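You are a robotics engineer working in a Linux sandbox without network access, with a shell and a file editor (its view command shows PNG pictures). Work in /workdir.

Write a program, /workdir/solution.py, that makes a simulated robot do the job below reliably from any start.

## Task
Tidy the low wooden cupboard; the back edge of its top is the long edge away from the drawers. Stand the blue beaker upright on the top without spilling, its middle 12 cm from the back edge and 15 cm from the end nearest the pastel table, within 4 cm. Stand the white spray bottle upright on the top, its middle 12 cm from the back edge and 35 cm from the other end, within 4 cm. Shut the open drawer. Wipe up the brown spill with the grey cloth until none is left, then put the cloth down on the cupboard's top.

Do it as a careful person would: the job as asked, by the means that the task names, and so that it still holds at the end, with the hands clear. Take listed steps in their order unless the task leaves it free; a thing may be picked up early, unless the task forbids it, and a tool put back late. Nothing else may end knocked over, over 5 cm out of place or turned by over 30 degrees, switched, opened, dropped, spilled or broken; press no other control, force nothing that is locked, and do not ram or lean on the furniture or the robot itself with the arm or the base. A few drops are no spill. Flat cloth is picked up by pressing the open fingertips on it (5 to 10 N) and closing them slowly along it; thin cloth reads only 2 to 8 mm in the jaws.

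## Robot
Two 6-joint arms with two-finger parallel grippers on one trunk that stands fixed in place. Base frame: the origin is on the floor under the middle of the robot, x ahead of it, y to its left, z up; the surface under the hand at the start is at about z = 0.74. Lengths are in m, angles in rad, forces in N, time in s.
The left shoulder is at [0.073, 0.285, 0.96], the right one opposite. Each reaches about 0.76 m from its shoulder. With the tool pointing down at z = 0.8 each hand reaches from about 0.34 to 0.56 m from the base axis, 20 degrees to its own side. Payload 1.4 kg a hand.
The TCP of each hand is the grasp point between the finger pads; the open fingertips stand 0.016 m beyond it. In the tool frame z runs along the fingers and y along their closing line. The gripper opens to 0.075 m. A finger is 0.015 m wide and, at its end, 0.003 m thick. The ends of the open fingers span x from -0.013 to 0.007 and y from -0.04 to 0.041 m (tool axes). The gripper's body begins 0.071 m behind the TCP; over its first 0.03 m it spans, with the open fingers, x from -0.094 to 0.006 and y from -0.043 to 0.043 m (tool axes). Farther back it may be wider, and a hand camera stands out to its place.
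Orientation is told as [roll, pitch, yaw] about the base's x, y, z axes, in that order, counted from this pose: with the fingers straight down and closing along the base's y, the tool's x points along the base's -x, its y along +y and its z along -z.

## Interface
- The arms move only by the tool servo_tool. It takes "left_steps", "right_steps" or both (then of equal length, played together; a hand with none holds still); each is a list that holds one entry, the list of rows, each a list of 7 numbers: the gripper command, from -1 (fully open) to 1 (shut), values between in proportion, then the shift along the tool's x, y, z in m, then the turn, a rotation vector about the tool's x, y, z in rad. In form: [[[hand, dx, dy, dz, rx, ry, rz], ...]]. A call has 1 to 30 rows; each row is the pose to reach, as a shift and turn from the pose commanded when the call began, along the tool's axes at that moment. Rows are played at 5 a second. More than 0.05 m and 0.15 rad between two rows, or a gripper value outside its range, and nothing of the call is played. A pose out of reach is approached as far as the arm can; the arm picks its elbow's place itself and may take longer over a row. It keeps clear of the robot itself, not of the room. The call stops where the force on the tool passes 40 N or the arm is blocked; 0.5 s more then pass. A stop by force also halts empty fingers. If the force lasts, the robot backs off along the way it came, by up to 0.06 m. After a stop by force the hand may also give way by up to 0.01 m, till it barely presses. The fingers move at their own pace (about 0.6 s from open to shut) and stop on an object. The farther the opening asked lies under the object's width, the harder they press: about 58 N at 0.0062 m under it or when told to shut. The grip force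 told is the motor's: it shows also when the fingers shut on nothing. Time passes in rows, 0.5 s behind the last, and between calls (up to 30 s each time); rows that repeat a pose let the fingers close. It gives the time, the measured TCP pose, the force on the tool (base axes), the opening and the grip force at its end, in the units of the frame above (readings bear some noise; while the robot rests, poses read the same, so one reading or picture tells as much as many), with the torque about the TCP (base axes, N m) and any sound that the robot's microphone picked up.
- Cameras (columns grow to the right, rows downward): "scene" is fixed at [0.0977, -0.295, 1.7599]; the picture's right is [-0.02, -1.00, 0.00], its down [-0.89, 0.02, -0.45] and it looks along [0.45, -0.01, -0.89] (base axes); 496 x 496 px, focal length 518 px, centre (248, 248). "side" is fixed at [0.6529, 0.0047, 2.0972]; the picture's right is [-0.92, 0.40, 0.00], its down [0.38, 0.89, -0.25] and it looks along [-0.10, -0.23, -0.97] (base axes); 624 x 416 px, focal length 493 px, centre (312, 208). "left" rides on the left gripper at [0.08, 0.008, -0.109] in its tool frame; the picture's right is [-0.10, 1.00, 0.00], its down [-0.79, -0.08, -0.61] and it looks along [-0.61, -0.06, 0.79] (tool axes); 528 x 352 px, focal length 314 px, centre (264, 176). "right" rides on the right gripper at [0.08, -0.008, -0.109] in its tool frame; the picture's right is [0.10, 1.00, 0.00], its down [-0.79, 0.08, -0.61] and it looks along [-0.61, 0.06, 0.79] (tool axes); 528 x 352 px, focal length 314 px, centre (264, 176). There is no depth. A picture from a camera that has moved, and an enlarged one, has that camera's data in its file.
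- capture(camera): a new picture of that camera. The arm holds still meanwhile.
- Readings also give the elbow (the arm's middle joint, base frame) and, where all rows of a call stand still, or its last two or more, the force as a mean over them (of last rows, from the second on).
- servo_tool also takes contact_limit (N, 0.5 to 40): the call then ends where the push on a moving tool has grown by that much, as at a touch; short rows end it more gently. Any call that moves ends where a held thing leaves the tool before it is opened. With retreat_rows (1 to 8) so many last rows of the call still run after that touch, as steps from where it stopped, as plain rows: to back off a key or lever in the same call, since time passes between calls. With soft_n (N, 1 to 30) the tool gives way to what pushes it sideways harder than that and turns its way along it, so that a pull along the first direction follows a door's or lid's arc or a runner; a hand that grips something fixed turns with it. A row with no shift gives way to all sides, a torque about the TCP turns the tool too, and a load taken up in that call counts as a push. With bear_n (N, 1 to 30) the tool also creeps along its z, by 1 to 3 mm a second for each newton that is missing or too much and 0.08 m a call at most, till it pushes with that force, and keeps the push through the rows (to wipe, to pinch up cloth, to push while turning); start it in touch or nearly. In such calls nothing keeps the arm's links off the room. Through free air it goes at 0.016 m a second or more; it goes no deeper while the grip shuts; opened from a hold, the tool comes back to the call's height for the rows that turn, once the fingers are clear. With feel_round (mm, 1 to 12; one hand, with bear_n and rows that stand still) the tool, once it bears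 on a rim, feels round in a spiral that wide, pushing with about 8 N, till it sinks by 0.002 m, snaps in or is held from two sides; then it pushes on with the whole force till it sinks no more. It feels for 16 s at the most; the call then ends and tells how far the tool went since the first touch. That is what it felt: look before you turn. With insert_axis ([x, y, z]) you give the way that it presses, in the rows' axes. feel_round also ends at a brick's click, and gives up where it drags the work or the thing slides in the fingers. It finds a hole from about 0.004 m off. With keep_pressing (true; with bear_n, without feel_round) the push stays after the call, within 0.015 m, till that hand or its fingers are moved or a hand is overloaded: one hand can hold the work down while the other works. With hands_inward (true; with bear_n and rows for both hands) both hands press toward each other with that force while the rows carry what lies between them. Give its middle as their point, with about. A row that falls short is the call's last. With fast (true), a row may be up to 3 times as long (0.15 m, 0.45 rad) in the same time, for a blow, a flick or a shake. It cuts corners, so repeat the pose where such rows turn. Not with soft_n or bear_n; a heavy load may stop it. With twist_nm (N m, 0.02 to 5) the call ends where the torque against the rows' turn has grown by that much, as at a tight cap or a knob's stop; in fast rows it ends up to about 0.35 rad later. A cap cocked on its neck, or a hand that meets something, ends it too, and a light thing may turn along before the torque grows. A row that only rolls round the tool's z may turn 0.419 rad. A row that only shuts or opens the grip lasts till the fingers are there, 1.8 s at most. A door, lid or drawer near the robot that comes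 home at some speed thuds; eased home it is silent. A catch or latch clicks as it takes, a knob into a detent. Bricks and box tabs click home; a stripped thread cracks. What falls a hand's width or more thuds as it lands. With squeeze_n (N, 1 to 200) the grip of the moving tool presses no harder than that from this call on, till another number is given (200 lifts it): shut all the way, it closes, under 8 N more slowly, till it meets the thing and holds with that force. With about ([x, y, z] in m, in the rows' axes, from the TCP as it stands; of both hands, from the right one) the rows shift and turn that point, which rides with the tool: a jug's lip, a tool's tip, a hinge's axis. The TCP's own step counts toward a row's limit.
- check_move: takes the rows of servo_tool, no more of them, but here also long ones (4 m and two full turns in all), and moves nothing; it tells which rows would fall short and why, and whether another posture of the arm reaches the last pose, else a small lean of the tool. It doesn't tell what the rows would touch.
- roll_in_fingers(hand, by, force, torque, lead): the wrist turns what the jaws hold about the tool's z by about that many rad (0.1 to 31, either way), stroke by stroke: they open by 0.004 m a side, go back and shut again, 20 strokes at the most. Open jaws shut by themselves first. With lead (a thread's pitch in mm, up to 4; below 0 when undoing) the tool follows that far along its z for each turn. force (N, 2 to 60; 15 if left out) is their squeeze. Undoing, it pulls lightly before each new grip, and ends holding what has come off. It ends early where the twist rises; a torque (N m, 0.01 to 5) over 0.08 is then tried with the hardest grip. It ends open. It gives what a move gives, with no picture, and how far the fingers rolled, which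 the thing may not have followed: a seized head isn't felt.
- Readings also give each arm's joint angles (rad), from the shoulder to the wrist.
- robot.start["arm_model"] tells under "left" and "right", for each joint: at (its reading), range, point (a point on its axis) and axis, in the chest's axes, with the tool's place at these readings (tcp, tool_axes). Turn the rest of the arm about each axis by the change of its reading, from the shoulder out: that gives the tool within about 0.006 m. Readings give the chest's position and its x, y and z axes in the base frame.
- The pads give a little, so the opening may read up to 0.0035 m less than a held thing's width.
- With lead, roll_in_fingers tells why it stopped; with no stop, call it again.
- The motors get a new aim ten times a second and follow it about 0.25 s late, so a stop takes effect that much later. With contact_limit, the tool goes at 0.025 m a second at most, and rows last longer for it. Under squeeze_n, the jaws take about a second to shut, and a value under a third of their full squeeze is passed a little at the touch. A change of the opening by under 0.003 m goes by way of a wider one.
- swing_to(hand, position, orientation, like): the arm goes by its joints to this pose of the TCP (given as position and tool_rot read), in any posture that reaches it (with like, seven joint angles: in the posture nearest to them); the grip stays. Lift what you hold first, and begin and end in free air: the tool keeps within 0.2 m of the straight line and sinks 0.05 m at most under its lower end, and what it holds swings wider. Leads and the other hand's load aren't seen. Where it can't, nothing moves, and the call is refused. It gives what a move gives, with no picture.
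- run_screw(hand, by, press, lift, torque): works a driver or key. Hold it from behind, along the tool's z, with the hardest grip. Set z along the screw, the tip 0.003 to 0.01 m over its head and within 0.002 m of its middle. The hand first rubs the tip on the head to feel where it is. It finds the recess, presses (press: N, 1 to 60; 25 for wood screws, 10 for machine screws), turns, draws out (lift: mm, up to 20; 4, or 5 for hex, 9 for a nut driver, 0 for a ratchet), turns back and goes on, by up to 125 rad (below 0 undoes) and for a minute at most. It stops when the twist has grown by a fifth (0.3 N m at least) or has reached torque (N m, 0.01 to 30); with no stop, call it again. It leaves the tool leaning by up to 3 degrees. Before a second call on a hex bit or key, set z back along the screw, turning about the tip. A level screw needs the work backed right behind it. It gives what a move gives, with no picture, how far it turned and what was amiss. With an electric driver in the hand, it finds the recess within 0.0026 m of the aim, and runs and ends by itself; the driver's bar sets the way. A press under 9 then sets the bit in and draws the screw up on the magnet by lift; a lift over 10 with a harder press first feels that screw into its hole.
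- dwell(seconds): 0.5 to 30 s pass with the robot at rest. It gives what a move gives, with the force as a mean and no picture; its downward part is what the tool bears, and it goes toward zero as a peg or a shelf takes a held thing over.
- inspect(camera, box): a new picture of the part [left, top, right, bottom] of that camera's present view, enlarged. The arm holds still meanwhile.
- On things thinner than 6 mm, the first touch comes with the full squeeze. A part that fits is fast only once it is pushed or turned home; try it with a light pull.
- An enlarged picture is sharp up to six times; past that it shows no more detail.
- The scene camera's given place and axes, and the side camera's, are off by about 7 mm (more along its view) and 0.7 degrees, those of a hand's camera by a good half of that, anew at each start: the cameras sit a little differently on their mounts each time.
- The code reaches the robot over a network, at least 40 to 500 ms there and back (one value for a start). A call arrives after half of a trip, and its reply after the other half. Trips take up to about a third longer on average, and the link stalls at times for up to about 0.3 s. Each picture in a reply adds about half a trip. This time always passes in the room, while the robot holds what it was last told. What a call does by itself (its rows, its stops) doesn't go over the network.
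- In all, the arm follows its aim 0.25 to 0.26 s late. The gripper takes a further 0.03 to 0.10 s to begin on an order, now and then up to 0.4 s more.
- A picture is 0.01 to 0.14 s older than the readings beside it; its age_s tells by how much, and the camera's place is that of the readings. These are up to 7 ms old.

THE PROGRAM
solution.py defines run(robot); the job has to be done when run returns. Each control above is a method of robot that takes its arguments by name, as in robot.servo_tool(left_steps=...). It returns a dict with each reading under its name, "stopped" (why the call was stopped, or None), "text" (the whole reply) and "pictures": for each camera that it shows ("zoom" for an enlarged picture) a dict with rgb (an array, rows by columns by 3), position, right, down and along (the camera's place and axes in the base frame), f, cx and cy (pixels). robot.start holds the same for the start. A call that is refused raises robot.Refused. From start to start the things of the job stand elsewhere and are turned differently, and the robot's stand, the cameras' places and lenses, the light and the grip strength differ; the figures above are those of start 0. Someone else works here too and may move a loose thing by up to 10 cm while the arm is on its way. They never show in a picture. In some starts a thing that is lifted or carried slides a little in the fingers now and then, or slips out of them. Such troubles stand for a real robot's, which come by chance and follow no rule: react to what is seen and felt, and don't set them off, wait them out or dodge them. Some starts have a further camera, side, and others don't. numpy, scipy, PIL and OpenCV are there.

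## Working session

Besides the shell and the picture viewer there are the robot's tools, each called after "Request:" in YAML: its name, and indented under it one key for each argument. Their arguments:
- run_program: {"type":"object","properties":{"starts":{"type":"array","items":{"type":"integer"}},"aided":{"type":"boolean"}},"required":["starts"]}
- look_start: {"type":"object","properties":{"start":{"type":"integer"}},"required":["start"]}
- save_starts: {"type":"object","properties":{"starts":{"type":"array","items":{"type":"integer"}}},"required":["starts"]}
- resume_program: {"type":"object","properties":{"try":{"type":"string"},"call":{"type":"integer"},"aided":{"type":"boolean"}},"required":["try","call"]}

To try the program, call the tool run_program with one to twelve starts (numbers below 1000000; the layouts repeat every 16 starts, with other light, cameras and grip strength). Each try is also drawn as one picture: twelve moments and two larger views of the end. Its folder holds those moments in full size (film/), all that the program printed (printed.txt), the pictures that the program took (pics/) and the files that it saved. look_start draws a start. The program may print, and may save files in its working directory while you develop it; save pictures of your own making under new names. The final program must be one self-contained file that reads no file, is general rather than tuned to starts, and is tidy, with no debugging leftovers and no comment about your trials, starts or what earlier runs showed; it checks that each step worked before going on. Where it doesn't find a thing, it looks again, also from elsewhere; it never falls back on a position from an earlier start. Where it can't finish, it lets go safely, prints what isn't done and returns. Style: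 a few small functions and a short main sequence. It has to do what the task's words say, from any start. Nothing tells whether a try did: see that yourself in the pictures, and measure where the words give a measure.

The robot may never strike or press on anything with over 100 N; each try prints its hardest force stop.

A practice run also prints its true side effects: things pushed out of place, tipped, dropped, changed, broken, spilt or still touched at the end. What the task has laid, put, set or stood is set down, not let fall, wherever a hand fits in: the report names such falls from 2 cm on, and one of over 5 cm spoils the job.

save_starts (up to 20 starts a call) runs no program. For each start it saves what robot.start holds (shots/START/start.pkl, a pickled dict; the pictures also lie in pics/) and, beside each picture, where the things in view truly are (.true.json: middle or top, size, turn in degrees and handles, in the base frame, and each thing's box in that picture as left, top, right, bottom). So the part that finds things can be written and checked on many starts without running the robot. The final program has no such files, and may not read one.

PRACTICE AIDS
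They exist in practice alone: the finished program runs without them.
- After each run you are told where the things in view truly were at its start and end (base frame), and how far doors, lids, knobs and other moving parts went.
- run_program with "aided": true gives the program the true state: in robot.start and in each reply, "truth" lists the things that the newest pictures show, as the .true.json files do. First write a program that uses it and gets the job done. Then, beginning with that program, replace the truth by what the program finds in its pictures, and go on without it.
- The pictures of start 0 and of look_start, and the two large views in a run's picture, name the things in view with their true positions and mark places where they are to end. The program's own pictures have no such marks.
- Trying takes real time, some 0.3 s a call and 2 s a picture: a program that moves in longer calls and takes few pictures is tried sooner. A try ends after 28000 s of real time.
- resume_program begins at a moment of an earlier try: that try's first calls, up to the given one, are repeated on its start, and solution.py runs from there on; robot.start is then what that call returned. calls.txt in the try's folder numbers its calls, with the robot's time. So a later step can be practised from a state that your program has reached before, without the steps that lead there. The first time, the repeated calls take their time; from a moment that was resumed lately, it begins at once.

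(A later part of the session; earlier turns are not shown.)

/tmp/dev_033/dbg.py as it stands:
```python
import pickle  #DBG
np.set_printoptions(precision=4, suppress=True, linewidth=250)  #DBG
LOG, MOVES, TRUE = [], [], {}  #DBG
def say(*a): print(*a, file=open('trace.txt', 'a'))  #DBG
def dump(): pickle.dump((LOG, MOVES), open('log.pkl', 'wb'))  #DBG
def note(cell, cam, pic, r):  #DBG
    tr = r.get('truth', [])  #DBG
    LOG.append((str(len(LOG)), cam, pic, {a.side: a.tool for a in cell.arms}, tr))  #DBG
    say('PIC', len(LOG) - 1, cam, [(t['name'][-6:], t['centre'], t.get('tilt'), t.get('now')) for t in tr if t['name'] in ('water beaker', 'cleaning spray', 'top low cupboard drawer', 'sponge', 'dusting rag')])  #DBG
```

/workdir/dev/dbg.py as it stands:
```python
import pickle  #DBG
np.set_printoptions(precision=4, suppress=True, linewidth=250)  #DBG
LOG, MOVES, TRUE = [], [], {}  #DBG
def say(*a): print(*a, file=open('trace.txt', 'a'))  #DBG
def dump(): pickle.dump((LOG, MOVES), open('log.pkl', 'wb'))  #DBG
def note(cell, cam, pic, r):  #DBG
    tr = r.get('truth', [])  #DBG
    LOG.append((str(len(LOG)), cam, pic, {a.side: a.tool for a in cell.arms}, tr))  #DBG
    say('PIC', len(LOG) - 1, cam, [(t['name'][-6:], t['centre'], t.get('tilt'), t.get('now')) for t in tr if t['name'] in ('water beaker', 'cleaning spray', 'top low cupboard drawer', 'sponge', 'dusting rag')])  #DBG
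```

Request:
run_program:
  starts: [135,166,170,160,162,28,10,183,190,191,181,185]

```text
start 135: the program ran to its end; ended at 360 s after 144 calls; force stops 0; side effects: none; picture: runs/045_start135/film.png
truly, at the start (base frame, m): water beaker middle [0.764, 0.42, 0.805], turned -134.0 degrees; low cupboard top top [0.506, 0.435, 0.74], turned -45.0 degrees; cleaning spray middle [0.387, 0.731, 0.875], turned 9.0 degrees; top low cupboard drawer middle [0.371, 0.301, 0.355], slid to 0.1 (shut 0.0, open 0.365); dusting rag middle [0.243, 0.566, 0.743]; left low cupboard door middle [0.181, 0.425, 0.61], turned to 0.0 degrees (shut 0.0, open 108.0); sponge middle [0.592, 0.238, 0.756]; cleaning spray trigger middle [0.351, 0.726, 0.965], turned to -0.0 degrees (shut 0.0, open 20.0); right low cupboard door middle [0.496, 0.11, 0.61], turned to 0.0 degrees (shut 0.0, open 108.0)
truly, at the end (base frame, m): water beaker middle [0.784, 0.3, 0.805], turned -139.0 degrees; low cupboard top top [0.506, 0.435, 0.74], turned -45.0 degrees; cleaning spray middle [0.504, 0.573, 0.875], turned 34.0 degrees; top low cupboard drawer middle [0.442, 0.371, 0.355], slid to -0.0 (shut 0.0, open 0.365); dusting rag middle [0.289, 0.549, 0.755]
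truly, parts that move: top low cupboard drawer slides from 0 (shut) to 365 (open) mm: 100 at the start, -0 to 100 on the way, -0 at the end; left low cupboard door turns from 0 (shut) to 108 (open) degrees: 0 at the start, 0 to 0 on the way, 0 at the end; cleaning spray trigger turns from 0 (shut) to 20 (open) degrees: -0 at the start, -0 to -0 on the way, -0 at the end; right low cupboard door turns from 0 (shut) to 108 (open) degrees: 0 at the start, 0 to 0 on the way, 0 at the end
Done: stand the beaker at its place
Done: stand the bottle at its place
Done: shut the drawer
Done: wipe up the spill and put the cloth down

start 166: the program ran to its end; ended at 411 s after 148 calls; force stops 0; side effects: none; picture: runs/045_start166/film.png
truly, at the start (base frame, m): water beaker middle [0.251, -0.696, 0.805], turned -136.0 degrees; low cupboard top top [0.3, -0.515, 0.74], turned 180.0 degrees; cleaning spray middle [0.589, -0.638, 0.875], turned 19.0 degrees; top low cupboard drawer middle [0.3, -0.325, 0.355], slid to 0.1 (shut 0.0, open 0.365); dusting rag middle [0.578, -0.423, 0.743]; sponge middle [0.185, -0.47, 0.756]
truly, at the end (base frame, m): water beaker middle [0.013, -0.62, 0.805], turned -152.0 degrees; low cupboard top top [0.3, -0.515, 0.74], turned 180.0 degrees; cleaning spray middle [0.396, -0.608, 0.875], turned -41.0 degrees; top low cupboard drawer middle [0.3, -0.425, 0.355], slid to 0.0001 (shut 0.0, open 0.365); dusting rag middle [0.575, -0.405, 0.752]; sponge middle [0.177, -0.471, 0.756]; cleaning spray trigger middle [0.369, -0.585, 0.965], turned to -0.0 degrees (shut 0.0, open 20.0)
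truly, parts that move: top low cupboard drawer slides from 0 (shut) to 365 (open) mm: 100 at the start, 0.1 to 100 on the way, 0.1 at the end; cleaning spray trigger turns from 0 (shut) to 20 (open) degrees: -0 at the start, -0 to -0 on the way, -0 at the end; right low cupboard door turns from 0 (shut) to 108 (open) degrees: 0 at the start, 0 to 0 on the way, 0 at the end; left low cupboard door turns from 0 (shut) to 108 (open) degrees: 0 at the start, 0 to 0 on the way, 0 at the end; bottom low cupboard drawer slides from 0 (shut) to 365 (open) mm: 0 at the start, 0 to 0 on the way, 0 at the end
Done: stand the beaker at its place
Done: stand the bottle at its place
Done: shut the drawer
Done: wipe up the spill and put the cloth down

start 170: the program ran to its end; ended at 388 s after 137 calls; force stops 0; side effects: none; picture: runs/045_start170/film.png
truly, at the start (base frame, m): water beaker middle [0.632, -0.565, 0.805], turned -62.0 degrees; low cupboard top top [0.506, -0.435, 0.74], turned -135.0 degrees; cleaning spray middle [0.772, -0.385, 0.875], turned 63.0 degrees; top low cupboard drawer middle [0.371, -0.3, 0.355], slid to 0.1 (shut 0.0, open 0.365); dusting rag middle [0.637, -0.172, 0.743]; sponge middle [0.366, -0.51, 0.756]; right low cupboard door middle [0.181, -0.425, 0.61], turned to 0.0 degrees (shut 0.0, open 108.0); lid middle [-0.065, -0.843, 0.877], turned -135.0 degrees; spare rice jar middle [-0.065, -0.843, 0.807], turned -135.0 degrees
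truly, at the end (base frame, m): water beaker middle [0.368, -0.713, 0.805], turned -98.0 degrees; low cupboard top top [0.506, -0.435, 0.74], turned -135.0 degrees; cleaning spray middle [0.656, -0.427, 0.875], turned 113.0 degrees; top low cupboard drawer middle [0.442, -0.371, 0.355], slid to -0.0 (shut 0.0, open 0.365); dusting rag middle [0.589, -0.212, 0.755]
truly, parts that move: top low cupboard drawer slides from 0 (shut) to 365 (open) mm: 100 at the start, -0 to 100 on the way, -0 at the end; right low cupboard door turns from 0 (shut) to 108 (open) degrees: 0 at the start, 0 to 0 on the way, 0 at the end; cleaning spray trigger turns from 0 (shut) to 20 (open) degrees: -0 at the start, -0 to -0 on the way, -0 at the end; left low cupboard door turns from 0 (shut) to 108 (open) degrees: 0 at the start, 0 to 0 on the way, 0 at the end
Done: stand the beaker at its place
Done: stand the bottle at its place
Done: shut the drawer
Done: wipe up the spill and put the cloth down

start 160: the program ran to its end; ended at 427 s after 144 calls; force stops 0; side effects: none; picture: runs/045_start160/film.png
truly, at the start (base frame, m): water beaker middle [0.464, -0.585, 0.805], turned 99.0 degrees; low cupboard top top [0.506, -0.364, 0.74], turned -135.0 degrees; cleaning spray middle [0.787, -0.207, 0.875], turned 121.0 degrees; top low cupboard drawer middle [0.371, -0.23, 0.355], slid to 0.1 (shut 0.0, open 0.365); dusting rag middle [0.637, -0.102, 0.743]; sponge middle [0.385, -0.421, 0.756]; lid middle [-0.065, -0.772, 0.877], turned -135.0 degrees; spare rice jar middle [-0.065, -0.772, 0.807], turned -135.0 degrees; left low cupboard door middle [0.496, -0.039, 0.61], turned to 0.0 degrees (shut 0.0, open 108.0); right low cupboard door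 middle [0.181, -0.355, 0.61], turned to 0.0 degrees (shut 0.0, open 108.0)
truly, at the end (base frame, m): water beaker middle [0.372, -0.644, 0.805], turned 82.0 degrees; low cupboard top top [0.506, -0.364, 0.74], turned -135.0 degrees; cleaning spray middle [0.648, -0.357, 0.875], turned 160.0 degrees; top low cupboard drawer middle [0.442, -0.301, 0.355], slid to -0.0 (shut 0.0, open 0.365); dusting rag middle [0.61, -0.118, 0.759]
truly, parts that move: top low cupboard drawer slides from 0 (shut) to 365 (open) mm: 100 at the start, -0 to 100 on the way, -0 at the end; left low cupboard door turns from 0 (shut) to 108 (open) degrees: 0 at the start, 0 to 0 on the way, 0 at the end; right low cupboard door turns from 0 (shut) to 108 (open) degrees: 0 at the start, 0 to 0 on the way, 0 at the end; cleaning spray trigger turns from 0 (shut) to 20 (open) degrees: -0 at the start, -0 to -0 on the way, -0 at the end
Done: stand the beaker at its place
Done: stand the bottle at its place
Done: shut the drawer
Done: wipe up the spill and put the cloth down

start 162: the program ran to its end; ended at 385 s after 142 calls; force stops 0; side effects: none; picture: runs/045_start162/film.png
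truly, at the start (base frame, m): water beaker middle [0.509, -0.489, 0.805], turned -16.0 degrees; low cupboard top top [0.576, -0.293, 0.74], turned -135.0 degrees; cleaning spray middle [0.794, -0.265, 0.875], turned -9.0 degrees; top low cupboard drawer middle [0.442, -0.159, 0.355], slid to 0.1 (shut 0.0, open 0.365); dusting rag middle [0.708, -0.031, 0.743]; lid middle [0.006, -0.701, 0.877], turned -135.0 degrees; sponge middle [0.342, -0.465, 0.756]; spare rice jar middle [0.006, -0.701, 0.807], turned -135.0 degrees; lid middle [-0.049, -0.813, 0.852], turned -135.0 degrees; rice bath jar middle [-0.049, -0.813, 0.794], turned -135.0 degrees
truly, at the end (base frame, m): water beaker middle [0.449, -0.574, 0.805], turned -25.0 degrees; low cupboard top top [0.576, -0.293, 0.74], turned -135.0 degrees; cleaning spray middle [0.719, -0.294, 0.875], turned -2.0 degrees; top low cupboard drawer middle [0.513, -0.23, 0.355], slid to -0.0 (shut 0.0, open 0.365); dusting rag middle [0.653, -0.103, 0.753]; lid middle [0.006, -0.701, 0.877], turned -135.0 degrees; sponge middle [0.342, -0.465, 0.756]; spare rice jar middle [0.006, -0.701, 0.807], turned -135.0 degrees
truly, parts that move: top low cupboard drawer slides from 0 (shut) to 365 (open) mm: 100 at the start, -0 to 100 on the way, -0 at the end; cleaning spray trigger turns from 0 (shut) to 20 (open) degrees: -0 at the start, -0 to -0 on the way, -0 at the end; right low cupboard door turns from 0 (shut) to 108 (open) degrees: 0 at the start, 0 to 0 on the way, 0 at the end; left low cupboard door turns from 0 (shut) to 108 (open) degrees: 0 at the start, 0 to 0 on the way, 0 at the end
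Done: stand the beaker at its place
Done: stand the bottle at its place
Done: shut the drawer
Done: wipe up the spill and put the cloth down

start 28: the program ran to its end; ended at 407 s after 130 calls; force stops 0; side effects: none; picture: runs/045_start28/film.png
truly, at the start (base frame, m): water beaker middle [0.545, -0.605, 0.805], turned 112.0 degrees; low cupboard top top [0.506, -0.435, 0.74], turned -135.0 degrees; cleaning spray middle [0.767, -0.375, 0.875], turned 128.0 degrees; top low cupboard drawer middle [0.371, -0.3, 0.355], slid to 0.1 (shut 0.0, open 0.365); dusting rag middle [0.637, -0.172, 0.743]; sponge middle [0.284, -0.593, 0.756]; lid middle [-0.065, -0.843, 0.877], turned -135.0 degrees; right low cupboard door middle [0.181, -0.425, 0.61], turned to 0.0 degrees (shut 0.0, open 108.0); left low cupboard door middle [0.496, -0.11, 0.61], turned to 0.0 degrees (shut 0.0, open 108.0)
truly, at the end (base frame, m): water beaker middle [0.379, -0.718, 0.805], turned 98.0 degrees; low cupboard top top [0.506, -0.435, 0.74], turned -135.0 degrees; cleaning spray middle [0.656, -0.437, 0.875], turned 163.0 degrees; top low cupboard drawer middle [0.442, -0.371, 0.355], slid to -0.0 (shut 0.0, open 0.365); dusting rag middle [0.615, -0.202, 0.754]
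truly, parts that move: top low cupboard drawer slides from 0 (shut) to 365 (open) mm: 100 at the start, -0 to 100 on the way, -0 at the end; right low cupboard door turns from 0 (shut) to 108 (open) degrees: 0 at the start, 0 to 0 on the way, 0 at the end; left low cupboard door turns from 0 (shut) to 108 (open) degrees: 0 at the start, 0 to 0 on the way, 0 at the end; cleaning spray trigger turns from 0 (shut) to 20 (open) degrees: -0 at the start, -0 to -0 on the way, -0 at the end
Done: stand the beaker at its place
Done: stand the bottle at its place
Done: shut the drawer
Done: wipe up the spill and put the cloth down

start 10: the program ran to its end; ended at 376 s after 140 calls; force stops 0; side effects: none; picture: runs/045_start10/film.png
truly, at the start (base frame, m): water beaker middle [0.631, -0.565, 0.805], turned -62.0 degrees; low cupboard top top [0.506, -0.435, 0.74], turned -135.0 degrees; cleaning spray middle [0.772, -0.385, 0.875], turned 63.0 degrees; top low cupboard drawer middle [0.371, -0.301, 0.355], slid to 0.1 (shut 0.0, open 0.365); dusting rag middle [0.637, -0.173, 0.743]; sponge middle [0.366, -0.511, 0.756]; right low cupboard door middle [0.181, -0.425, 0.61], turned to 0.0 degrees (shut 0.0, open 108.0)
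truly, at the end (base frame, m): water beaker middle [0.385, -0.714, 0.805], turned -86.0 degrees; low cupboard top top [0.506, -0.435, 0.74], turned -135.0 degrees; cleaning spray middle [0.654, -0.436, 0.875], turned 107.0 degrees; top low cupboard drawer middle [0.442, -0.371, 0.355], slid to -0.0 (shut 0.0, open 0.365); dusting rag middle [0.606, -0.212, 0.754]
truly, parts that move: top low cupboard drawer slides from 0 (shut) to 365 (open) mm: 100 at the start, -0 to 100 on the way, -0 at the end; right low cupboard door turns from 0 (shut) to 108 (open) degrees: 0 at the start, 0 to 0 on the way, 0 at the end; cleaning spray trigger turns from 0 (shut) to 20 (open) degrees: -0 at the start, -0 to -0 on the way, -0 at the end; left low cupboard door turns from 0 (shut) to 108 (open) degrees: 0 at the start, 0 to 0 on the way, 0 at the end
Done: stand the beaker at its place
Done: stand the bottle at its place
Done: shut the drawer
Done: wipe up the spill and put the cloth down

start 183: the program ran to its end; ended at 354 s after 146 calls; force stops 0; side effects: none; picture: runs/045_start183/film.png
truly, at the start (base frame, m): water beaker middle [0.764, 0.42, 0.805], turned -134.0 degrees; low cupboard top top [0.506, 0.435, 0.74], turned -45.0 degrees; cleaning spray middle [0.387, 0.731, 0.875], turned 9.0 degrees; top low cupboard drawer middle [0.371, 0.301, 0.355], slid to 0.1 (shut 0.0, open 0.365); dusting rag middle [0.243, 0.566, 0.743]; sponge middle [0.592, 0.238, 0.756]; cleaning spray trigger middle [0.351, 0.726, 0.965], turned to -0.0 degrees (shut 0.0, open 20.0); left low cupboard door middle [0.181, 0.425, 0.61], turned to 0.0 degrees (shut 0.0, open 108.0); right low cupboard door middle [0.496, 0.11, 0.61], turned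 to 0.0 degrees (shut 0.0, open 108.0)
truly, at the end (base frame, m): water beaker middle [0.773, 0.296, 0.805], turned -145.0 degrees; low cupboard top top [0.506, 0.435, 0.74], turned -45.0 degrees; cleaning spray middle [0.505, 0.567, 0.875], turned 32.0 degrees; top low cupboard drawer middle [0.442, 0.371, 0.355], slid to -0.0 (shut 0.0, open 0.365); dusting rag middle [0.27, 0.537, 0.755]
truly, parts that move: top low cupboard drawer slides from 0 (shut) to 365 (open) mm: 100 at the start, -0 to 100 on the way, -0 at the end; cleaning spray trigger turns from 0 (shut) to 20 (open) degrees: -0 at the start, -0 to -0 on the way, -0 at the end; left low cupboard door turns from 0 (shut) to 108 (open) degrees: 0 at the start, 0 to 0 on the way, 0 at the end; right low cupboard door turns from 0 (shut) to 108 (open) degrees: 0 at the start, 0 to 0 on the way, 0 at the end
Done: stand the beaker at its place
Done: stand the bottle at its place
Done: shut the drawer
Done: wipe up the spill and put the cloth down

start 190: the program ran to its end; ended at 391 s after 139 calls; force stops 0; side effects: none; picture: runs/045_start190/film.png
truly, at the start (base frame, m): water beaker middle [0.157, -0.627, 0.805], turned 105.0 degrees; low cupboard top top [0.3, -0.515, 0.74], turned -180.0 degrees; cleaning spray middle [0.698, -0.602, 0.875], turned -131.0 degrees; top low cupboard drawer middle [0.3, -0.325, 0.355], slid to 0.1 (shut 0.0, open 0.365); dusting rag middle [0.578, -0.422, 0.743]; sponge middle [0.055, -0.47, 0.756]
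truly, at the end (base frame, m): water beaker middle [-0.004, -0.615, 0.805], turned 70.0 degrees; low cupboard top top [0.3, -0.515, 0.74], turned -180.0 degrees; cleaning spray middle [0.391, -0.62, 0.875], turned -153.0 degrees; top low cupboard drawer middle [0.3, -0.425, 0.355], slid to -0.0 (shut 0.0, open 0.365); dusting rag middle [0.58, -0.405, 0.751]; lid middle [-0.392, -0.4, 0.877], turned -180.0 degrees; sponge middle [0.055, -0.47, 0.756]
truly, parts that move: top low cupboard drawer slides from 0 (shut) to 365 (open) mm: 100 at the start, -0 to 100 on the way, -0 at the end; right low cupboard door turns from 0 (shut) to 108 (open) degrees: 0 at the start, 0 to 0 on the way, 0 at the end; cleaning spray trigger turns from 0 (shut) to 20 (open) degrees: -0 at the start, -0 to -0 on the way, -0 at the end; left low cupboard door turns from 0 (shut) to 108 (open) degrees: 0 at the start, 0 to 0 on the way, 0 at the end
Done: stand the beaker at its place
Done: stand the bottle at its place
Done: shut the drawer
Done: wipe up the spill and put the cloth down

start 191: the program ran to its end; ended at 458 s after 173 calls; force stops 0; side effects: none; picture: runs/045_start191/film.png
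truly, at the start (base frame, m): water beaker middle [0.245, -0.687, 0.805], turned 91.0 degrees; low cupboard top top [0.3, -0.515, 0.74], turned -180.0 degrees; cleaning spray middle [0.572, -0.639, 0.875], turned 17.0 degrees; top low cupboard drawer middle [0.3, -0.325, 0.355], slid to 0.1 (shut 0.0, open 0.365); dusting rag middle [0.578, -0.422, 0.743]; sponge middle [0.1, -0.525, 0.756]
truly, at the end (base frame, m): water beaker middle [0.004, -0.618, 0.805], turned 51.0 degrees; low cupboard top top [0.3, -0.515, 0.74], turned -180.0 degrees; cleaning spray middle [0.38, -0.629, 0.875], turned -35.0 degrees; top low cupboard drawer middle [0.3, -0.425, 0.355], slid to -0.0 (shut 0.0, open 0.365); dusting rag middle [0.563, -0.421, 0.754]
truly, parts that move: top low cupboard drawer slides from 0 (shut) to 365 (open) mm: 100 at the start, -0 to 100 on the way, -0 at the end; left low cupboard door turns from 0 (shut) to 108 (open) degrees: 0 at the start, 0 to 0 on the way, 0 at the end; cleaning spray trigger turns from 0 (shut) to 20 (open) degrees: -0 at the start, -0 to -0 on the way, -0 at the end; right low cupboard door turns from 0 (shut) to 108 (open) degrees: 0 at the start, 0 to 0 on the way, 0 at the end; bottom low cupboard drawer slides from 0 (shut) to 365 (open) mm: 0 at the start, 0 to 0 on the way, 0 at the end
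Done: stand the beaker at its place
Done: stand the bottle at its place
Done: shut the drawer
Done: wipe up the spill and put the cloth down

start 181: the program ran to its end; ended at 368 s after 139 calls; force stops 0; side effects: none; picture: runs/045_start181/film.png
truly, at the start (base frame, m): water beaker middle [0.194, -0.591, 0.805], turned -82.0 degrees; low cupboard top top [0.3, -0.515, 0.74], turned -180.0 degrees; cleaning spray middle [0.514, -0.697, 0.875], turned 163.0 degrees; top low cupboard drawer middle [0.3, -0.325, 0.355], slid to 0.1 (shut 0.0, open 0.365); dusting rag middle [0.578, -0.422, 0.743]; sponge middle [0.005, -0.47, 0.756]; cleaning spray trigger middle [0.549, -0.708, 0.965], turned to -0.0 degrees (shut 0.0, open 20.0)
truly, at the end (base frame, m): water beaker middle [-0.01, -0.614, 0.805], turned -139.0 degrees; low cupboard top top [0.3, -0.515, 0.74], turned -180.0 degrees; cleaning spray middle [0.4, -0.619, 0.875], turned -174.0 degrees; top low cupboard drawer middle [0.3, -0.425, 0.355], slid to -0.0 (shut 0.0, open 0.365); dusting rag middle [0.566, -0.419, 0.753]
truly, parts that move: top low cupboard drawer slides from 0 (shut) to 365 (open) mm: 100 at the start, -0 to 100 on the way, -0 at the end; cleaning spray trigger turns from 0 (shut) to 20 (open) degrees: -0 at the start, -0 to -0 on the way, -0 at the end; right low cupboard door turns from 0 (shut) to 108 (open) degrees: 0 at the start, 0 to 0 on the way, 0 at the end; left low cupboard door turns from 0 (shut) to 108 (open) degrees: 0 at the start, 0 to 0 on the way, 0 at the end; bottom low cupboard drawer slides from 0 (shut) to 365 (open) mm: 0 at the start, 0 to 0 on the way, 0 at the end
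Done: stand the beaker at its place
Done: stand the bottle at its place
Done: shut the drawer
Done: wipe up the spill and put the cloth down

start 185: the program ran to its end; ended at 456 s after 143 calls; force stops 0; side effects: none; picture: runs/045_start185/film.png
truly, at the start (base frame, m): water beaker middle [0.699, 0.416, 0.805], turned -33.0 degrees; low cupboard top top [0.506, 0.435, 0.74], turned -45.0 degrees; cleaning spray middle [0.312, 0.791, 0.875], turned -60.0 degrees; top low cupboard drawer middle [0.371, 0.301, 0.355], slid to 0.1 (shut 0.0, open 0.365); dusting rag middle [0.243, 0.566, 0.743]; sponge middle [0.583, 0.294, 0.756]; left low cupboard door middle [0.181, 0.425, 0.61], turned to 0.0 degrees (shut 0.0, open 108.0); right low cupboard door middle [0.496, 0.11, 0.61], turned to 0.0 degrees (shut 0.0, open 108.0)
truly, at the end (base frame, m): water beaker middle [0.788, 0.298, 0.805], turned -34.0 degrees; low cupboard top top [0.506, 0.435, 0.74], turned -45.0 degrees; cleaning spray middle [0.312, 0.791, 0.875], turned -60.0 degrees; top low cupboard drawer middle [0.442, 0.371, 0.355], slid to -0.0 (shut 0.0, open 0.365); dusting rag middle [0.266, 0.538, 0.752]; cleaning spray trigger middle [0.294, 0.822, 0.965], turned to -0.0 degrees (shut 0.0, open 20.0)
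truly, parts that move: top low cupboard drawer slides from 0 (shut) to 365 (open) mm: 100 at the start, -0 to 100 on the way, -0 at the end; left low cupboard door turns from 0 (shut) to 108 (open) degrees: 0 at the start, 0 to 0 on the way, 0 at the end; right low cupboard door turns from 0 (shut) to 108 (open) degrees: 0 at the start, 0 to 0 on the way, 0 at the end; cleaning spray trigger turns from 0 (shut) to 20 (open) degrees: -0 at the start, -0 to -0 on the way, -0 at the end
Trouble: out of reach
Trouble: out of reach
Trouble: out of reach
Trouble: out of reach
Trouble: out of reach
Trouble: out of reach
Trouble: out of reach
Trouble: out of reach
Trouble: out of reach
Trouble: out of reach
Trouble: out of reach
Trouble: out of reach
Done: stand the beaker at its place
Not done: stand the bottle at its place
Done: shut the drawer
Done: wipe up the spill and put the cloth down
```

```bash
cd /workdir; grep -v '^    [lr] ' runs/045_start185/trace.txt | head -80
```

```text
drawer edge 0.24652885 0.09
spot beaker 0.48 [0.1451 0.1343 0.    ]
spot bottle 0.26 [ 0.4087  0.135  -0.    ]
spot sponge 0.43 [ 0.1475 -0.0345 -0.    ]
PIC 0 scene []
drawer edge 0.1803755 0.09
spot beaker 0.48 [ 0.1449  0.1343 -0.    ]
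spot bottle 0.26 [ 0.4085  0.1348 -0.    ]
spot sponge 0.43 [ 0.1472 -0.0345 -0.    ]
STEP stand the beaker at its place
PIC 1 scene []
spot beaker 0.48 [0.1449 0.1343 0.    ]
OFF beaker [-0.1551  0.0193  0.    ]
PIC 2 scene []
spot beaker 0.49 [0.1449 0.1344 0.    ]
spot bottle 0.26 [ 0.4085  0.1348 -0.    ]
spot sponge 0.43 [ 0.1473 -0.0345  0.    ]
plan beaker left 0.0172 [ 0.0047 -0.1787  0.0049  1.213  -0.4175  0.    ] turn 43 room [0.0352] elbow [2.12 1.7  1.5  1.49 1.23 0.8  0.83 0.7 ]
plan beaker right -1.3309 [-0.0016  0.0003  0.      0.3249  1.      0.    ] turn 82 room [-1.2] elbow [0.24 0.24 0.24 0.24 0.24 0.24 0.24 0.24]
PIC 3 scene []
spot beaker 0.47 [0.1439 0.1329 0.    ]
PIC 4 left []
sight beaker 0.72 [0.002  0.013  0.0054] [ 2.  -0.6  3.6] 
plan beaker left 0.0163 [-0.0623 -0.1652  0.0052  1.2383 -0.2743  0.    ] turn 40 room [0.0339] elbow [2.15 1.72 1.52 1.51 1.24 0.8  0.83 0.69]
PIC 5 scene []
spot beaker 0.45 [ 0.1454  0.1353 -0.    ]
PIC 6 left []
sight beaker 0.52 [-0.0029  0.0035 -0.0013] [1.2 1.4 3.4] 
plan beaker left 0.0174 [-0.0774  0.1948  0.0048  1.2035  0.096   0.    ] turn 40 room [0.0408] elbow [2.07 1.65 1.45 1.43 1.21 0.8  0.84 0.69]
PIC 7 left []
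PIC 8 left []
PIC 9 scene []
spot beaker 0.6 [ 0.2905  0.1135 -0.    ]
OFF beaker [-0.0095 -0.0015 -0.    ]
STEP stand the bottle at its place
PIC 10 scene []
spot bottle 0.26 [0.4085 0.1348 0.    ]
OFF bottle [0.5085 0.0198 0.    ]
PIC 11 scene []
spot beaker 0.6 [ 0.2904  0.1136 -0.    ]
spot bottle 0.25 [0.4085 0.1348 0.    ]
spot sponge 0.42 [ 0.1472 -0.0345 -0.    ]
plan bottle left -1.3078 [0.834  0.2778 0.0003 1.6164 0.0197 0.1367] turn 356 room [-1.2] elbow [0.24 0.24 0.24 0.24 1.44 2.26 2.25 2.53]
plan bottle right -1.3037 [0.1948 0.0027 0.     1.6127 0.0177 0.135 ] turn 356 room [-1.2] elbow [0.24 0.24 0.24 0.24 0.24 0.24 0.24 0.24]
TROUBLE out of reach
PIC 12 scene []
spot bottle 0.26 [ 0.4086  0.1348 -0.    ]
OFF bottle [ 0.5086  0.0198 -0.    ]
PIC 13 scene []
spot beaker 0.6 [0.2904 0.1134 0.    ]
spot bottle 0.26 [0.4085 0.1348 0.    ]
spot sponge 0.42 [ 0.1472 -0.0348  0.    ]
plan bottle left -1.3078 [0.8476 0.2638 0.     1.6348 0.0194 0.1352] turn 357 room [-1.2] elbow [0.24 0.24 0.24 0.24 1.44 2.26 2.25 2.54]
plan bottle right -1.3037 [0.2034 0.029  0.0012 1.6218 0.0172 0.1418] turn 357 room [-1.2] elbow [0.24 0.24 0.24 0.24 0.24 0.24 0.24 0.24]
TROUBLE out of reach
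PIC 14 scene []
spot bottle 0.26 [0.4085 0.1348 0.    ]
OFF bottle [0.5085 0.0198 0.    ]
PIC 15 scene []
spot beaker 0.6 [0.2904 0.1135 0.    ]
spot bottle 0.26 [ 0.4086  0.1349 -0.    ]
spot sponge 0.43 [ 0.1472 -0.0347  0.    ]
plan bottle left -1.3078 [0.8426 0.2615 0.     1.6261 0.02   0.1351] turn 357 room [-1.2] elbow [0.24 0.24 0.24 0.24 1.44 2.26 2.25 2.54]
plan bottle right -1.3037 [0.1952 0.0013 0.     1.6163 0.02   0.135 ] turn 356 room [-1.2] elbow [0.24 0.24 0.24 0.24 0.24 0.24 0.24 0.24]
TROUBLE out of reach
PIC 16 scene []
spot bottle 0.26 [0.4085 0.1348 0.    ]
OFF bottle [0.5085 0.0198 0.    ]
PIC 17 scene []
spot beaker 0.6 [ 0.2905  0.1135 -0.    ]
spot bottle 0.26 [0.4085 0.1348 0.    ]
spot sponge 0.42 [ 0.1472 -0.0347  0.    ]
plan bottle left -1.3078 [0.838  0.2697 0.0001 1.6143 0.02   0.1379] turn 356 room [-1.2] elbow [0.24 0.24 0.24 0.24 1.44 2.26 2.25 2.53]
plan bottle right -1.3037 [ 0.1957 -0.0048  0.      1.6125  0.0179  0.135 ] turn 356 room [-1.2] elbow [0.24 0.24 0.24 0.24 0.24 0.24 0.24 0.24]
TROUBLE out of reach
PIC 18 scene []
spot bottle 0.26 [ 0.4085  0.1348 -0.    ]
OFF bottle [ 0.5085  0.0198 -0.    ]
PIC 19 scene []
spot beaker 0.6 [0.2904 0.1135 0.    ]
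```

```bash
cd /workdir; grep -H 'plan bottle' runs/04[0-4]_start{9,25,41,137,153,169}/trace.txt 2>/dev/null | cut -c1-260; cat dev/t_plan.py
```

```text
runs/041_start153/trace.txt:plan bottle left 0.0593 [0.8711 0.6323 0.003  1.5728 0.0199 0.135 ] turn 353 room [0.0365] elbow [1.95 1.89 1.75 1.75 2.01 2.05 2.04 2.23]
runs/041_start153/trace.txt:plan bottle right -1.3074 [ 0.577  -0.0023  0.0002  1.6245  0.02    0.1435] turn 350 room [-1.2] elbow [0.24 0.24 0.24 0.24 0.24 0.24 0.24 0.24]
runs/041_start153/trace.txt:plan bottle left 0.0608 [0.8759 0.5368 0.     1.5745 0.0198 0.1352] turn 353 room [0.0362] elbow [1.95 1.88 1.74 1.75 2.03 2.09 2.08 2.3 ]
runs/041_start153/trace.txt:plan bottle left 0.0614 [0.867  0.4936 0.0001 1.5735 0.02   0.135 ] turn 353 room [0.0363] elbow [1.96 1.89 1.75 1.75 2.05 2.11 2.1  2.34]
runs/043_start169/trace.txt:plan bottle left 0.0565 [0.8734 0.5226 0.001  1.5612 0.0192 0.1364] turn 353 room [0.0397] elbow [2.   1.94 1.8  1.81 2.1  2.16 2.15 2.38]
runs/043_start169/trace.txt:plan bottle right -1.3073 [0.5696 0.0047 0.0005 1.6318 0.02   0.143 ] turn 350 room [-1.2] elbow [0.24 0.24 0.24 0.24 0.24 0.24 0.24 0.24]
runs/043_start169/trace.txt:plan bottle left 0.0609 [0.8856 0.5087 0.0011 1.5728 0.0194 0.1353] turn 354 room [0.0367] elbow [1.93 1.87 1.73 1.74 2.04 2.12 2.11 2.34]
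runs/043_start169/trace.txt:plan bottle left 0.0616 [0.879  0.4557 0.0002 1.5741 0.0195 0.1352] turn 353 room [0.0363] elbow [1.93 1.87 1.73 1.73 2.05 2.13 2.13 2.37]
runs/043_start169/trace.txt:plan bottle left 0.0402 [-0.5844 -0.3983  0.0035  1.5104  0.0198  0.1486] turn 37 room [0.0588] elbow [2.86 2.85 2.71 2.7  2.56 2.14 2.15 2.41]
runs/043_start169/trace.txt:plan bottle right -1.322 [-0.9    -0.0633  0.0019  1.7582  0.0199  0.1581] turn 33 room [-1.2] elbow [0.24 0.24 0.24 0.24 0.24 0.24 0.24 0.24]
runs/043_start169/trace.txt:plan bottle left 0.0429 [-0.6657 -0.4673  0.0013  1.5371  0.0193  0.1487] turn 31 room [0.0552] elbow [2.69 2.64 2.5  2.49 2.44 2.12 2.12 2.37]
runs/043_start169/trace.txt:plan bottle right -1.3205 [-0.9    -0.0608  0.      1.7539  0.02    0.1573] turn 30 room [-1.2] elbow [0.24 0.24 0.24 0.24 0.24 0.24 0.24 0.24]
runs/043_start169/trace.txt:plan bottle left 0.0303 [-0.3942 -0.1297  0.0011  1.5131  0.0133  0.1563] turn 78 room [0.0661] elbow [2.94 2.8  2.56 2.55 2.53 2.23 2.24 2.54]
runs/043_start169/trace.txt:plan bottle right -1.3302 [0.9    0.0164 0.0015 1.8    0.02   0.1391] turn 164 room [-1.2] elbow [0.24 0.24 0.24 0.24 0.24 0.24 0.24 0.24]
runs/043_start169/trace.txt:plan bottle left 0.0275 [-0.4244 -0.2735  0.0017  1.5126  0.0146  0.1525] turn 69 room [0.0623] elbow [2.93 2.8  2.57 2.56 2.52 2.2  2.21 2.49]
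runs/043_start169/trace.txt:plan bottle right -1.3323 [-0.9    -0.0497  0.0003  1.7352  0.0191  0.1601] turn 54 room [-1.2] elbow [0.24 0.24 0.24 0.24 0.24 0.24 0.24 0.24]
runs/043_start169/trace.txt:plan bottle left 0.0434 [-0.697  -0.5652  0.0011  1.5501  0.02    0.149 ] turn 31 room [0.0537] elbow [2.64 2.59 2.45 2.45 2.4  2.07 2.07 2.29]
runs/043_start169/trace.txt:plan bottle right -1.3214 [-0.9     0.017   0.      1.7556  0.02    0.1577] turn 32 room [-1.2] elbow [0.24 0.24 0.24 0.24 0.24 0.24 0.24 0.24]
runs/044_start169/trace.txt:plan bottle left 0.0574 [0.8647 0.6763 0.0007 1.5891 0.0196 0.1388] turn 352 room [0.0359] elbow [2.01 1.96 1.83 1.84 2.06 2.08 2.07 2.25]
runs/044_start169/trace.txt:plan bottle right -1.3073 [ 0.57   -0.0233  0.0003  1.6341  0.0198  0.1445] turn 350 room [-1.2] elbow [0.24 0.24 0.24 0.24 0.24 0.24 0.24 0.24]
runs/044_start169/trace.txt:plan bottle left 0.0611 [0.8809 0.5023 0.     1.5746 0.0199 0.1351] turn 353 room [0.0361] elbow [1.93 1.87 1.73 1.74 2.04 2.11 2.11 2.34]
runs/044_start169/trace.txt:plan bottle left 0.0615 [0.8749 0.4678 0.0005 1.5733 0.0198 0.135 ] turn 353 room [0.0364] elbow [1.94 1.88 1.73 1.74 2.05 2.13 2.12 2.36]
import sys,time,os
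exec(open('full.py').read()); exec(open('dbg.py').read())
from truth import truth
from util import load
src=open('vis.py').read(); exec(src[src.index('np.set_print'):])
say=lambda *a:print('  ',*a) if (a[0].startswith('plan') and not any(isinstance(x,float) and x<-0.3 for x in a)) else None
class R: pass
what=sys.argv[1]
for i in map(int,sys.argv[2:]):
    r=R(); r.start=dict(load(i)); T=truth(i)
    for side,g in (('left',-1),('right',1)):
        q=(0,*FOLDED); r.start[side+'_joint angles']=[-1.2,q[1],0,q[2],q[3],np.pi/2,0]
    cell=Cell(r); cell.top=topof(T); cell.things=true_frames(T); cell.drawer=0.1; print(i); t=time.time()
    for n in GRASPS:
        if n in what: [plan_carry(a,n,cell.things[n]) for a in cell.arms]
        cell.things[n]=shifted(cell.things[n],place(cell.top,GRASPS[n].goal)-cell.things[n][:3,3])
    if 'push' in what: [plan_push(a,s) for a in cell.arms for s in ((-0.36,0),(0,0.36))]
    cell.cloth_place=np.array([-.278,-.085,0]); cell.drawer=0
    for mid,rad in (((-.278,-.085,0),0.11),):
      if 'wipe' in what: [plan_wipe(a,np.array(mid),rad,np.array([(-.08,-.185,0),(.045,-.185,0),(.045,-.075,0),(-.08,-.075,0)])) for a in cell.arms]
    print('   t',round(time.time()-t,1))
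```

```bash
cd /workdir/dev; export OMP_NUM_THREADS=1; cat sh2.py; python sh2.py 045_start185:0,10; grep -h 'spot bottle' ../runs/04[1345]_start*/trace.txt | awk '{print $3}' | sort -n | uniq -c | head -50
```

```text
"""sh2.py run:idx,idx ... -> v.png (native size)"""
import sys,pickle,cv2,numpy as np
from util import tile
ims=[]
for spec in sys.argv[1:]:
    f,ks=spec.split(':'); LOG=pickle.load(open(f'/workdir/runs/{f}/log.pkl','rb'))[0]
    for k in map(int,ks.split(',')):
        im=LOG[k][2]['rgb'][:,:,::-1]; s=496/max(im.shape[:2]); im=cv2.resize(im,None,fx=s,fy=s,interpolation=cv2.INTER_AREA)
        c=np.zeros((496,496,3),np.uint8); c[:im.shape[0],:im.shape[1]]=im[:496,:496]
        cv2.putText(c,f'{f}:{k} {LOG[k][1]}',(2,490),0,0.5,(0,255,255),1); ims.append(c)
cv2.imwrite('v.png',tile(ims,3))
      1 -0.0
      2 0.05
     11 0.06
      4 0.07
     24 0.08
     33 0.09
     16 0.1
      3 0.11
      4 0.12
      8 0.13
      1 0.17
      3 0.19
      1 0.2
     11 0.22
     15 0.23
     22 0.24
     31 0.25
     75 0.26
     55 0.27
     64 0.28
     42 0.29
     73 0.3
     44 0.31
     41 0.32
     11 0.33
     30 0.34
      8 0.35
      1 0.36
      2 0.39
      6 0.4
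```

View /workdir/dev/v.png

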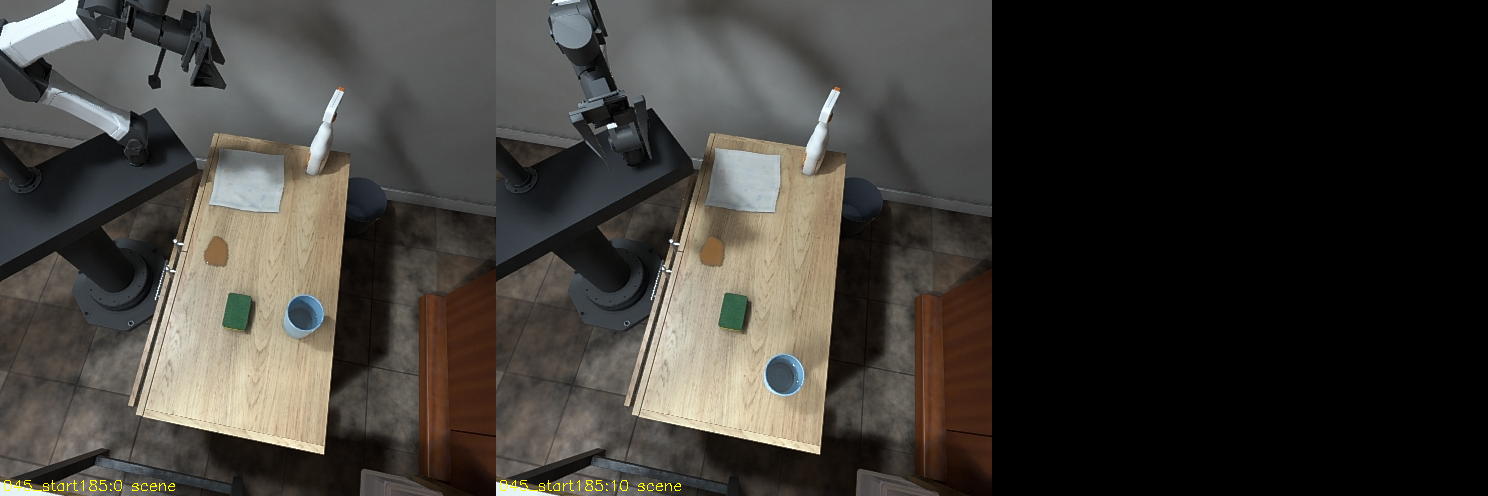

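```bash
cd /workdir; ls shots | sort -n | tr '\n' ' '; cd dev; cat truth.py util.py vis.py t_all.py; df -h /workdir | tail -1
```

```text
0 1 2 3 4 5 6 7 8 9 10 11 12 13 14 15 16 17 18 19 20 21 22 23 24 25 26 27 28 29 30 31 32 33 34 35 import json,glob,pickle,numpy as np
def truth(i):
    T={}
    for f in sorted(glob.glob(f'/workdir/shots/{i}/pics/*.true.json')):
        for t in json.load(open(f))['things']: T.setdefault(t['name'],t)
    return T
def frame(T):
    c=T['low cupboard top']; a=np.array(T['top low cupboard drawer']['axis']); a/=np.linalg.norm(a)
    yaw=np.radians(c['yaw']); u=np.array([np.cos(yaw),np.sin(yaw),0])
    v=np.cross([0,0,1],u)
    if v@a>0: v=-v;u=-u   # v points to back, u to the right
    return np.array(c['top']),u,v
if __name__=='__main__':
  np.set_printoptions(precision=3,suppress=True,linewidth=200)
  for i in range(16):
    T=truth(i); s=pickle.load(open(f'/workdir/shots/{i}/start.pkl','rb'))
    o,u,v=frame(T)
    L=lambda p:np.array([(np.array(p)-o)@u,(np.array(p)-o)@v,p[2]])
    print('==',i,'top',o,T['low cupboard top']['size'],T['low cupboard top']['yaw'],'robot in cup',L([0,0,0]),'chest',s['chest position'], 'cams',list(s['pictures']))
    print('   hands',s['left_position'],s['left_tool_rot'],s['right_position'],s['right_tool_rot'], 'Lsh',L([.06,.3,0]),'Rsh',L([.06,-.3,0]))
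    for n,t in T.items():
        if n in('water beaker','cleaning spray'): print('  ',n,t['centre'],L(t['centre']),t['size'],t['yaw'])
        elif 'drawer' in n: print('  ',n,t['centre'],t['handles'],L(t['handles'][0]),t['now'])
        elif n in('dusting rag','sponge'): print('  ',n,t['centre'],L(t['centre']))
        elif 'cupboard' not in n: print('  ',n,t)
import pickle,json,numpy as np,cv2
from truth import truth,frame
np.set_printoptions(precision=4,suppress=True,linewidth=200)
def load(i): return pickle.load(open(f'/workdir/shots/{i}/start.pkl','rb'))
def loadpic(f):
    p={k:(np.array(v) if isinstance(v,list) else v) for k,v in json.load(open(f[:-4]+'.json')).items()}
    p['rgb']=cv2.imread(f)[:,:,::-1].copy(); return p
def proj(p,X):
    c=np.asarray(X,float)-p['position']; z=c@p['along']
    return np.stack([p['cx']+p['f']*(c@p['right'])/z,p['cy']+p['f']*(c@p['down'])/z],-1)
def ray(p,xy):
    xy=np.asarray(xy,float)
    return p['along']+((xy[...,0:1]-p['cx'])*p['right']+(xy[...,1:2]-p['cy'])*p['down'])/p['f']
def rect(p,o,a,b,ra,rb,res,grid=0.05):
    A=np.arange(ra[0],ra[1],res);B=np.arange(rb[1],rb[0],-res)
    X=np.array(o)+A[None,:,None]*np.array(a)+B[:,None,None]*np.array(b)
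    m=(proj(p,X)-0.5).astype(np.float32)
    im=cv2.remap(np.ascontiguousarray(p['rgb'][:,:,::-1]),m[...,0],m[...,1],cv2.INTER_CUBIC)
    if grid:
        ov=im.copy()
        for g in np.arange(np.ceil(ra[0]/grid),ra[1]/grid):
            x=int(round((g*grid-ra[0])/res)); cv2.line(ov,(x,0),(x,im.shape[0]),(0,255,0),1)
            if g%2==0: cv2.putText(im,f'{g*grid:.2f}',(x-12,10),0,0.35,(0,255,255),1);cv2.putText(ov,f'{g*grid:.2f}',(x-12,10),0,0.35,(0,255,255),1)
        for g in np.arange(np.ceil(rb[0]/grid),rb[1]/grid):
            y=int(round((rb[1]-g*grid)/res)); cv2.line(ov,(0,y),(im.shape[1],y),(0,255,0),1)
            if g%2==0: cv2.putText(im,f'{g*grid:.2f}',(0,y+3),0,0.35,(0,255,255),1);cv2.putText(ov,f'{g*grid:.2f}',(0,y+3),0,0.35,(0,255,255),1)
        im=cv2.addWeighted(im,0.75,ov,0.25,0)
    return im
def tile(ims,n):
    ims=list(ims)
    H=max(i.shape[0] for i in ims);W=max(i.shape[1] for i in ims)
    ims=[np.pad(i,((0,H-i.shape[0]),(0,W-i.shape[1]),(0,0))) for i in ims]
    while len(ims)%n: ims.append(ims[0]*0)
    return np.vstack([np.hstack(ims[k:k+n]) for k in range(0,len(ims),n)])
import sys,time,pickle
for f in ('p1_model.py','p2_arm.py','p3_see.py'): exec(open('/workdir/dev/'+f).read())
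exec(open('/workdir/dev/dbg.py').read()); say=lambda *a:None
from util import load,tile,rect
from truth import truth
np.set_printoptions(precision=3,suppress=True,linewidth=200)
def topof(T):
    c=T['low cupboard top']; yaw=np.radians(c['yaw']); o=np.array(c['top'])
    if heading(yaw+np.pi/2)@o<0: yaw+=np.pi
    return pose(o-0.008*heading(yaw+np.pi/2),yaw)
def true_frames(T):
    fl=lambda p:np.array([p[0],p[1],TOP]); R={}
    if 'water beaker' in T: R['beaker']=pose(fl(T['water beaker']['centre']))
    if 'cleaning spray' in T:
        y=np.radians(T['cleaning spray']['yaw'])+np.pi; R['bottle']=pose(fl(T['cleaning spray']['centre'])-0.003*heading(y),y)
    if 'sponge' in T: R['sponge']=pose(fl(T['sponge']['centre']))
    return R
def overlay(p,name,F,k=1):
    im=cv2.resize(np.ascontiguousarray(p['rgb'][:,:,::-1]),None,fx=k,fy=k,interpolation=cv2.INTER_CUBIC)
    q=dict(p,rgb=im,f=p['f']*k,cx=p['cx']*k,cy=p['cy']*k)
    for c,pairs in outline(q,SHAPES[name],F,0.002).items():
        for x,y in project(q,place(F,pairs[:,0])): cv2.circle(im,(int(x+.5),int(y+.5)),0,(0,255,0) if c!='orange' else (255,255,0),2)
    return im
exec(open('vis.py').read())
S=pickle.load(open('sights.pkl','rb')); rng=np.random.default_rng(0); n=sys.argv[1]; ims=[]
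for s in S:
    if s[2]!=n or (s[0]=='031_start6' and s[1]>11): continue
    F=s[4]; p=s[3]; piv=F[:3,3]+(0.12 if n=='beaker' else 0.16)*UP; out=[]
    for t in range(2):
        G,m=fit(p,n,shifted(F,rng.uniform(-.015,.015,3)),[.055,.055,.055,.12,.12,0.2],rng,piv)
        d=place(G,local(F,piv))-piv; out.append((round(float(m),2),(1000*d).round()))
    # false level: same picture, thing assumed 9 cm to the side
    H,mf=fit(p,n,shifted(F,0.13*p['right']*(1,1,0)),[.055,.055,.055,.12,.12,0.2],rng,piv+0.13*p['right']*(1,1,0))
    print(s[0],s[1],s[5],*out,'false',round(mf,2))
    im=cv2.resize(overlay(p,n,G),None,fx=.5,fy=.5,interpolation=cv2.INTER_AREA); cv2.putText(im,f'{s[0]}:{s[1]} {m:.2f}',(2,12),0,0.4,(0,255,255),1); ims.append(im)
cv2.imwrite('v.png',tile(ims,6))
/dev/vda        252G  6.1G   76G   8% /
```

Request:
save_starts:
  starts: [185,1001,1017,1033,1049,1065,1081,1097,1113,1129,999,1000,1015,1016,1031,1032,1047,1048,1063,1064]

```text
shots/185: start.pkl, pics/000_scene.true.json, pics/000_right.true.json, pics/000_left.true.json, pics/000_side.true.json
shots/1001: start.pkl, pics/000_scene.true.json, pics/000_right.true.json, pics/000_left.true.json, pics/000_side.true.json
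shots/1017: start.pkl, pics/000_scene.true.json, pics/000_right.true.json, pics/000_left.true.json, pics/000_side.true.json
shots/1033: start.pkl, pics/000_scene.true.json, pics/000_right.true.json, pics/000_left.true.json, pics/000_side.true.json
shots/1049: start.pkl, pics/000_scene.true.json, pics/000_right.true.json, pics/000_left.true.json, pics/000_side.true.json
shots/1065: start.pkl, pics/000_scene.true.json, pics/000_right.true.json, pics/000_left.true.json, pics/000_side.true.json
shots/1081: start.pkl, pics/000_scene.true.json, pics/000_right.true.json, pics/000_left.true.json, pics/000_side.true.json
shots/1097: start.pkl, pics/000_scene.true.json, pics/000_right.true.json, pics/000_left.true.json, pics/000_side.true.json
shots/1113: start.pkl, pics/000_scene.true.json, pics/000_right.true.json, pics/000_left.true.json, pics/000_side.true.json
shots/1129: start.pkl, pics/000_scene.true.json, pics/000_right.true.json, pics/000_left.true.json, pics/000_side.true.json
shots/999: start.pkl, pics/000_scene.true.json, pics/000_right.true.json, pics/000_left.true.json, pics/000_side.true.json
shots/1000: start.pkl, pics/000_scene.true.json, pics/000_right.true.json, pics/000_left.true.json, pics/000_side.true.json
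shots/1015: start.pkl, pics/000_scene.true.json, pics/000_right.true.json, pics/000_left.true.json, pics/000_side.true.json
shots/1016: start.pkl, pics/000_scene.true.json, pics/000_right.true.json, pics/000_left.true.json, pics/000_side.true.json
shots/1031: start.pkl, pics/000_scene.true.json, pics/000_right.true.json, pics/000_left.true.json, pics/000_side.true.json
shots/1032: start.pkl, pics/000_scene.true.json, pics/000_right.true.json, pics/000_left.true.json, pics/000_side.true.json
shots/1047: start.pkl, pics/000_scene.true.json, pics/000_right.true.json, pics/000_left.true.json, pics/000_side.true.json
shots/1048: start.pkl, pics/000_scene.true.json, pics/000_right.true.json, pics/000_left.true.json, pics/000_side.true.json
shots/1063: start.pkl, pics/000_scene.true.json, pics/000_right.true.json, pics/000_left.true.json, pics/000_side.true.json
shots/1064: start.pkl, pics/000_scene.true.json, pics/000_right.true.json, pics/000_left.true.json, pics/000_side.true.json
```

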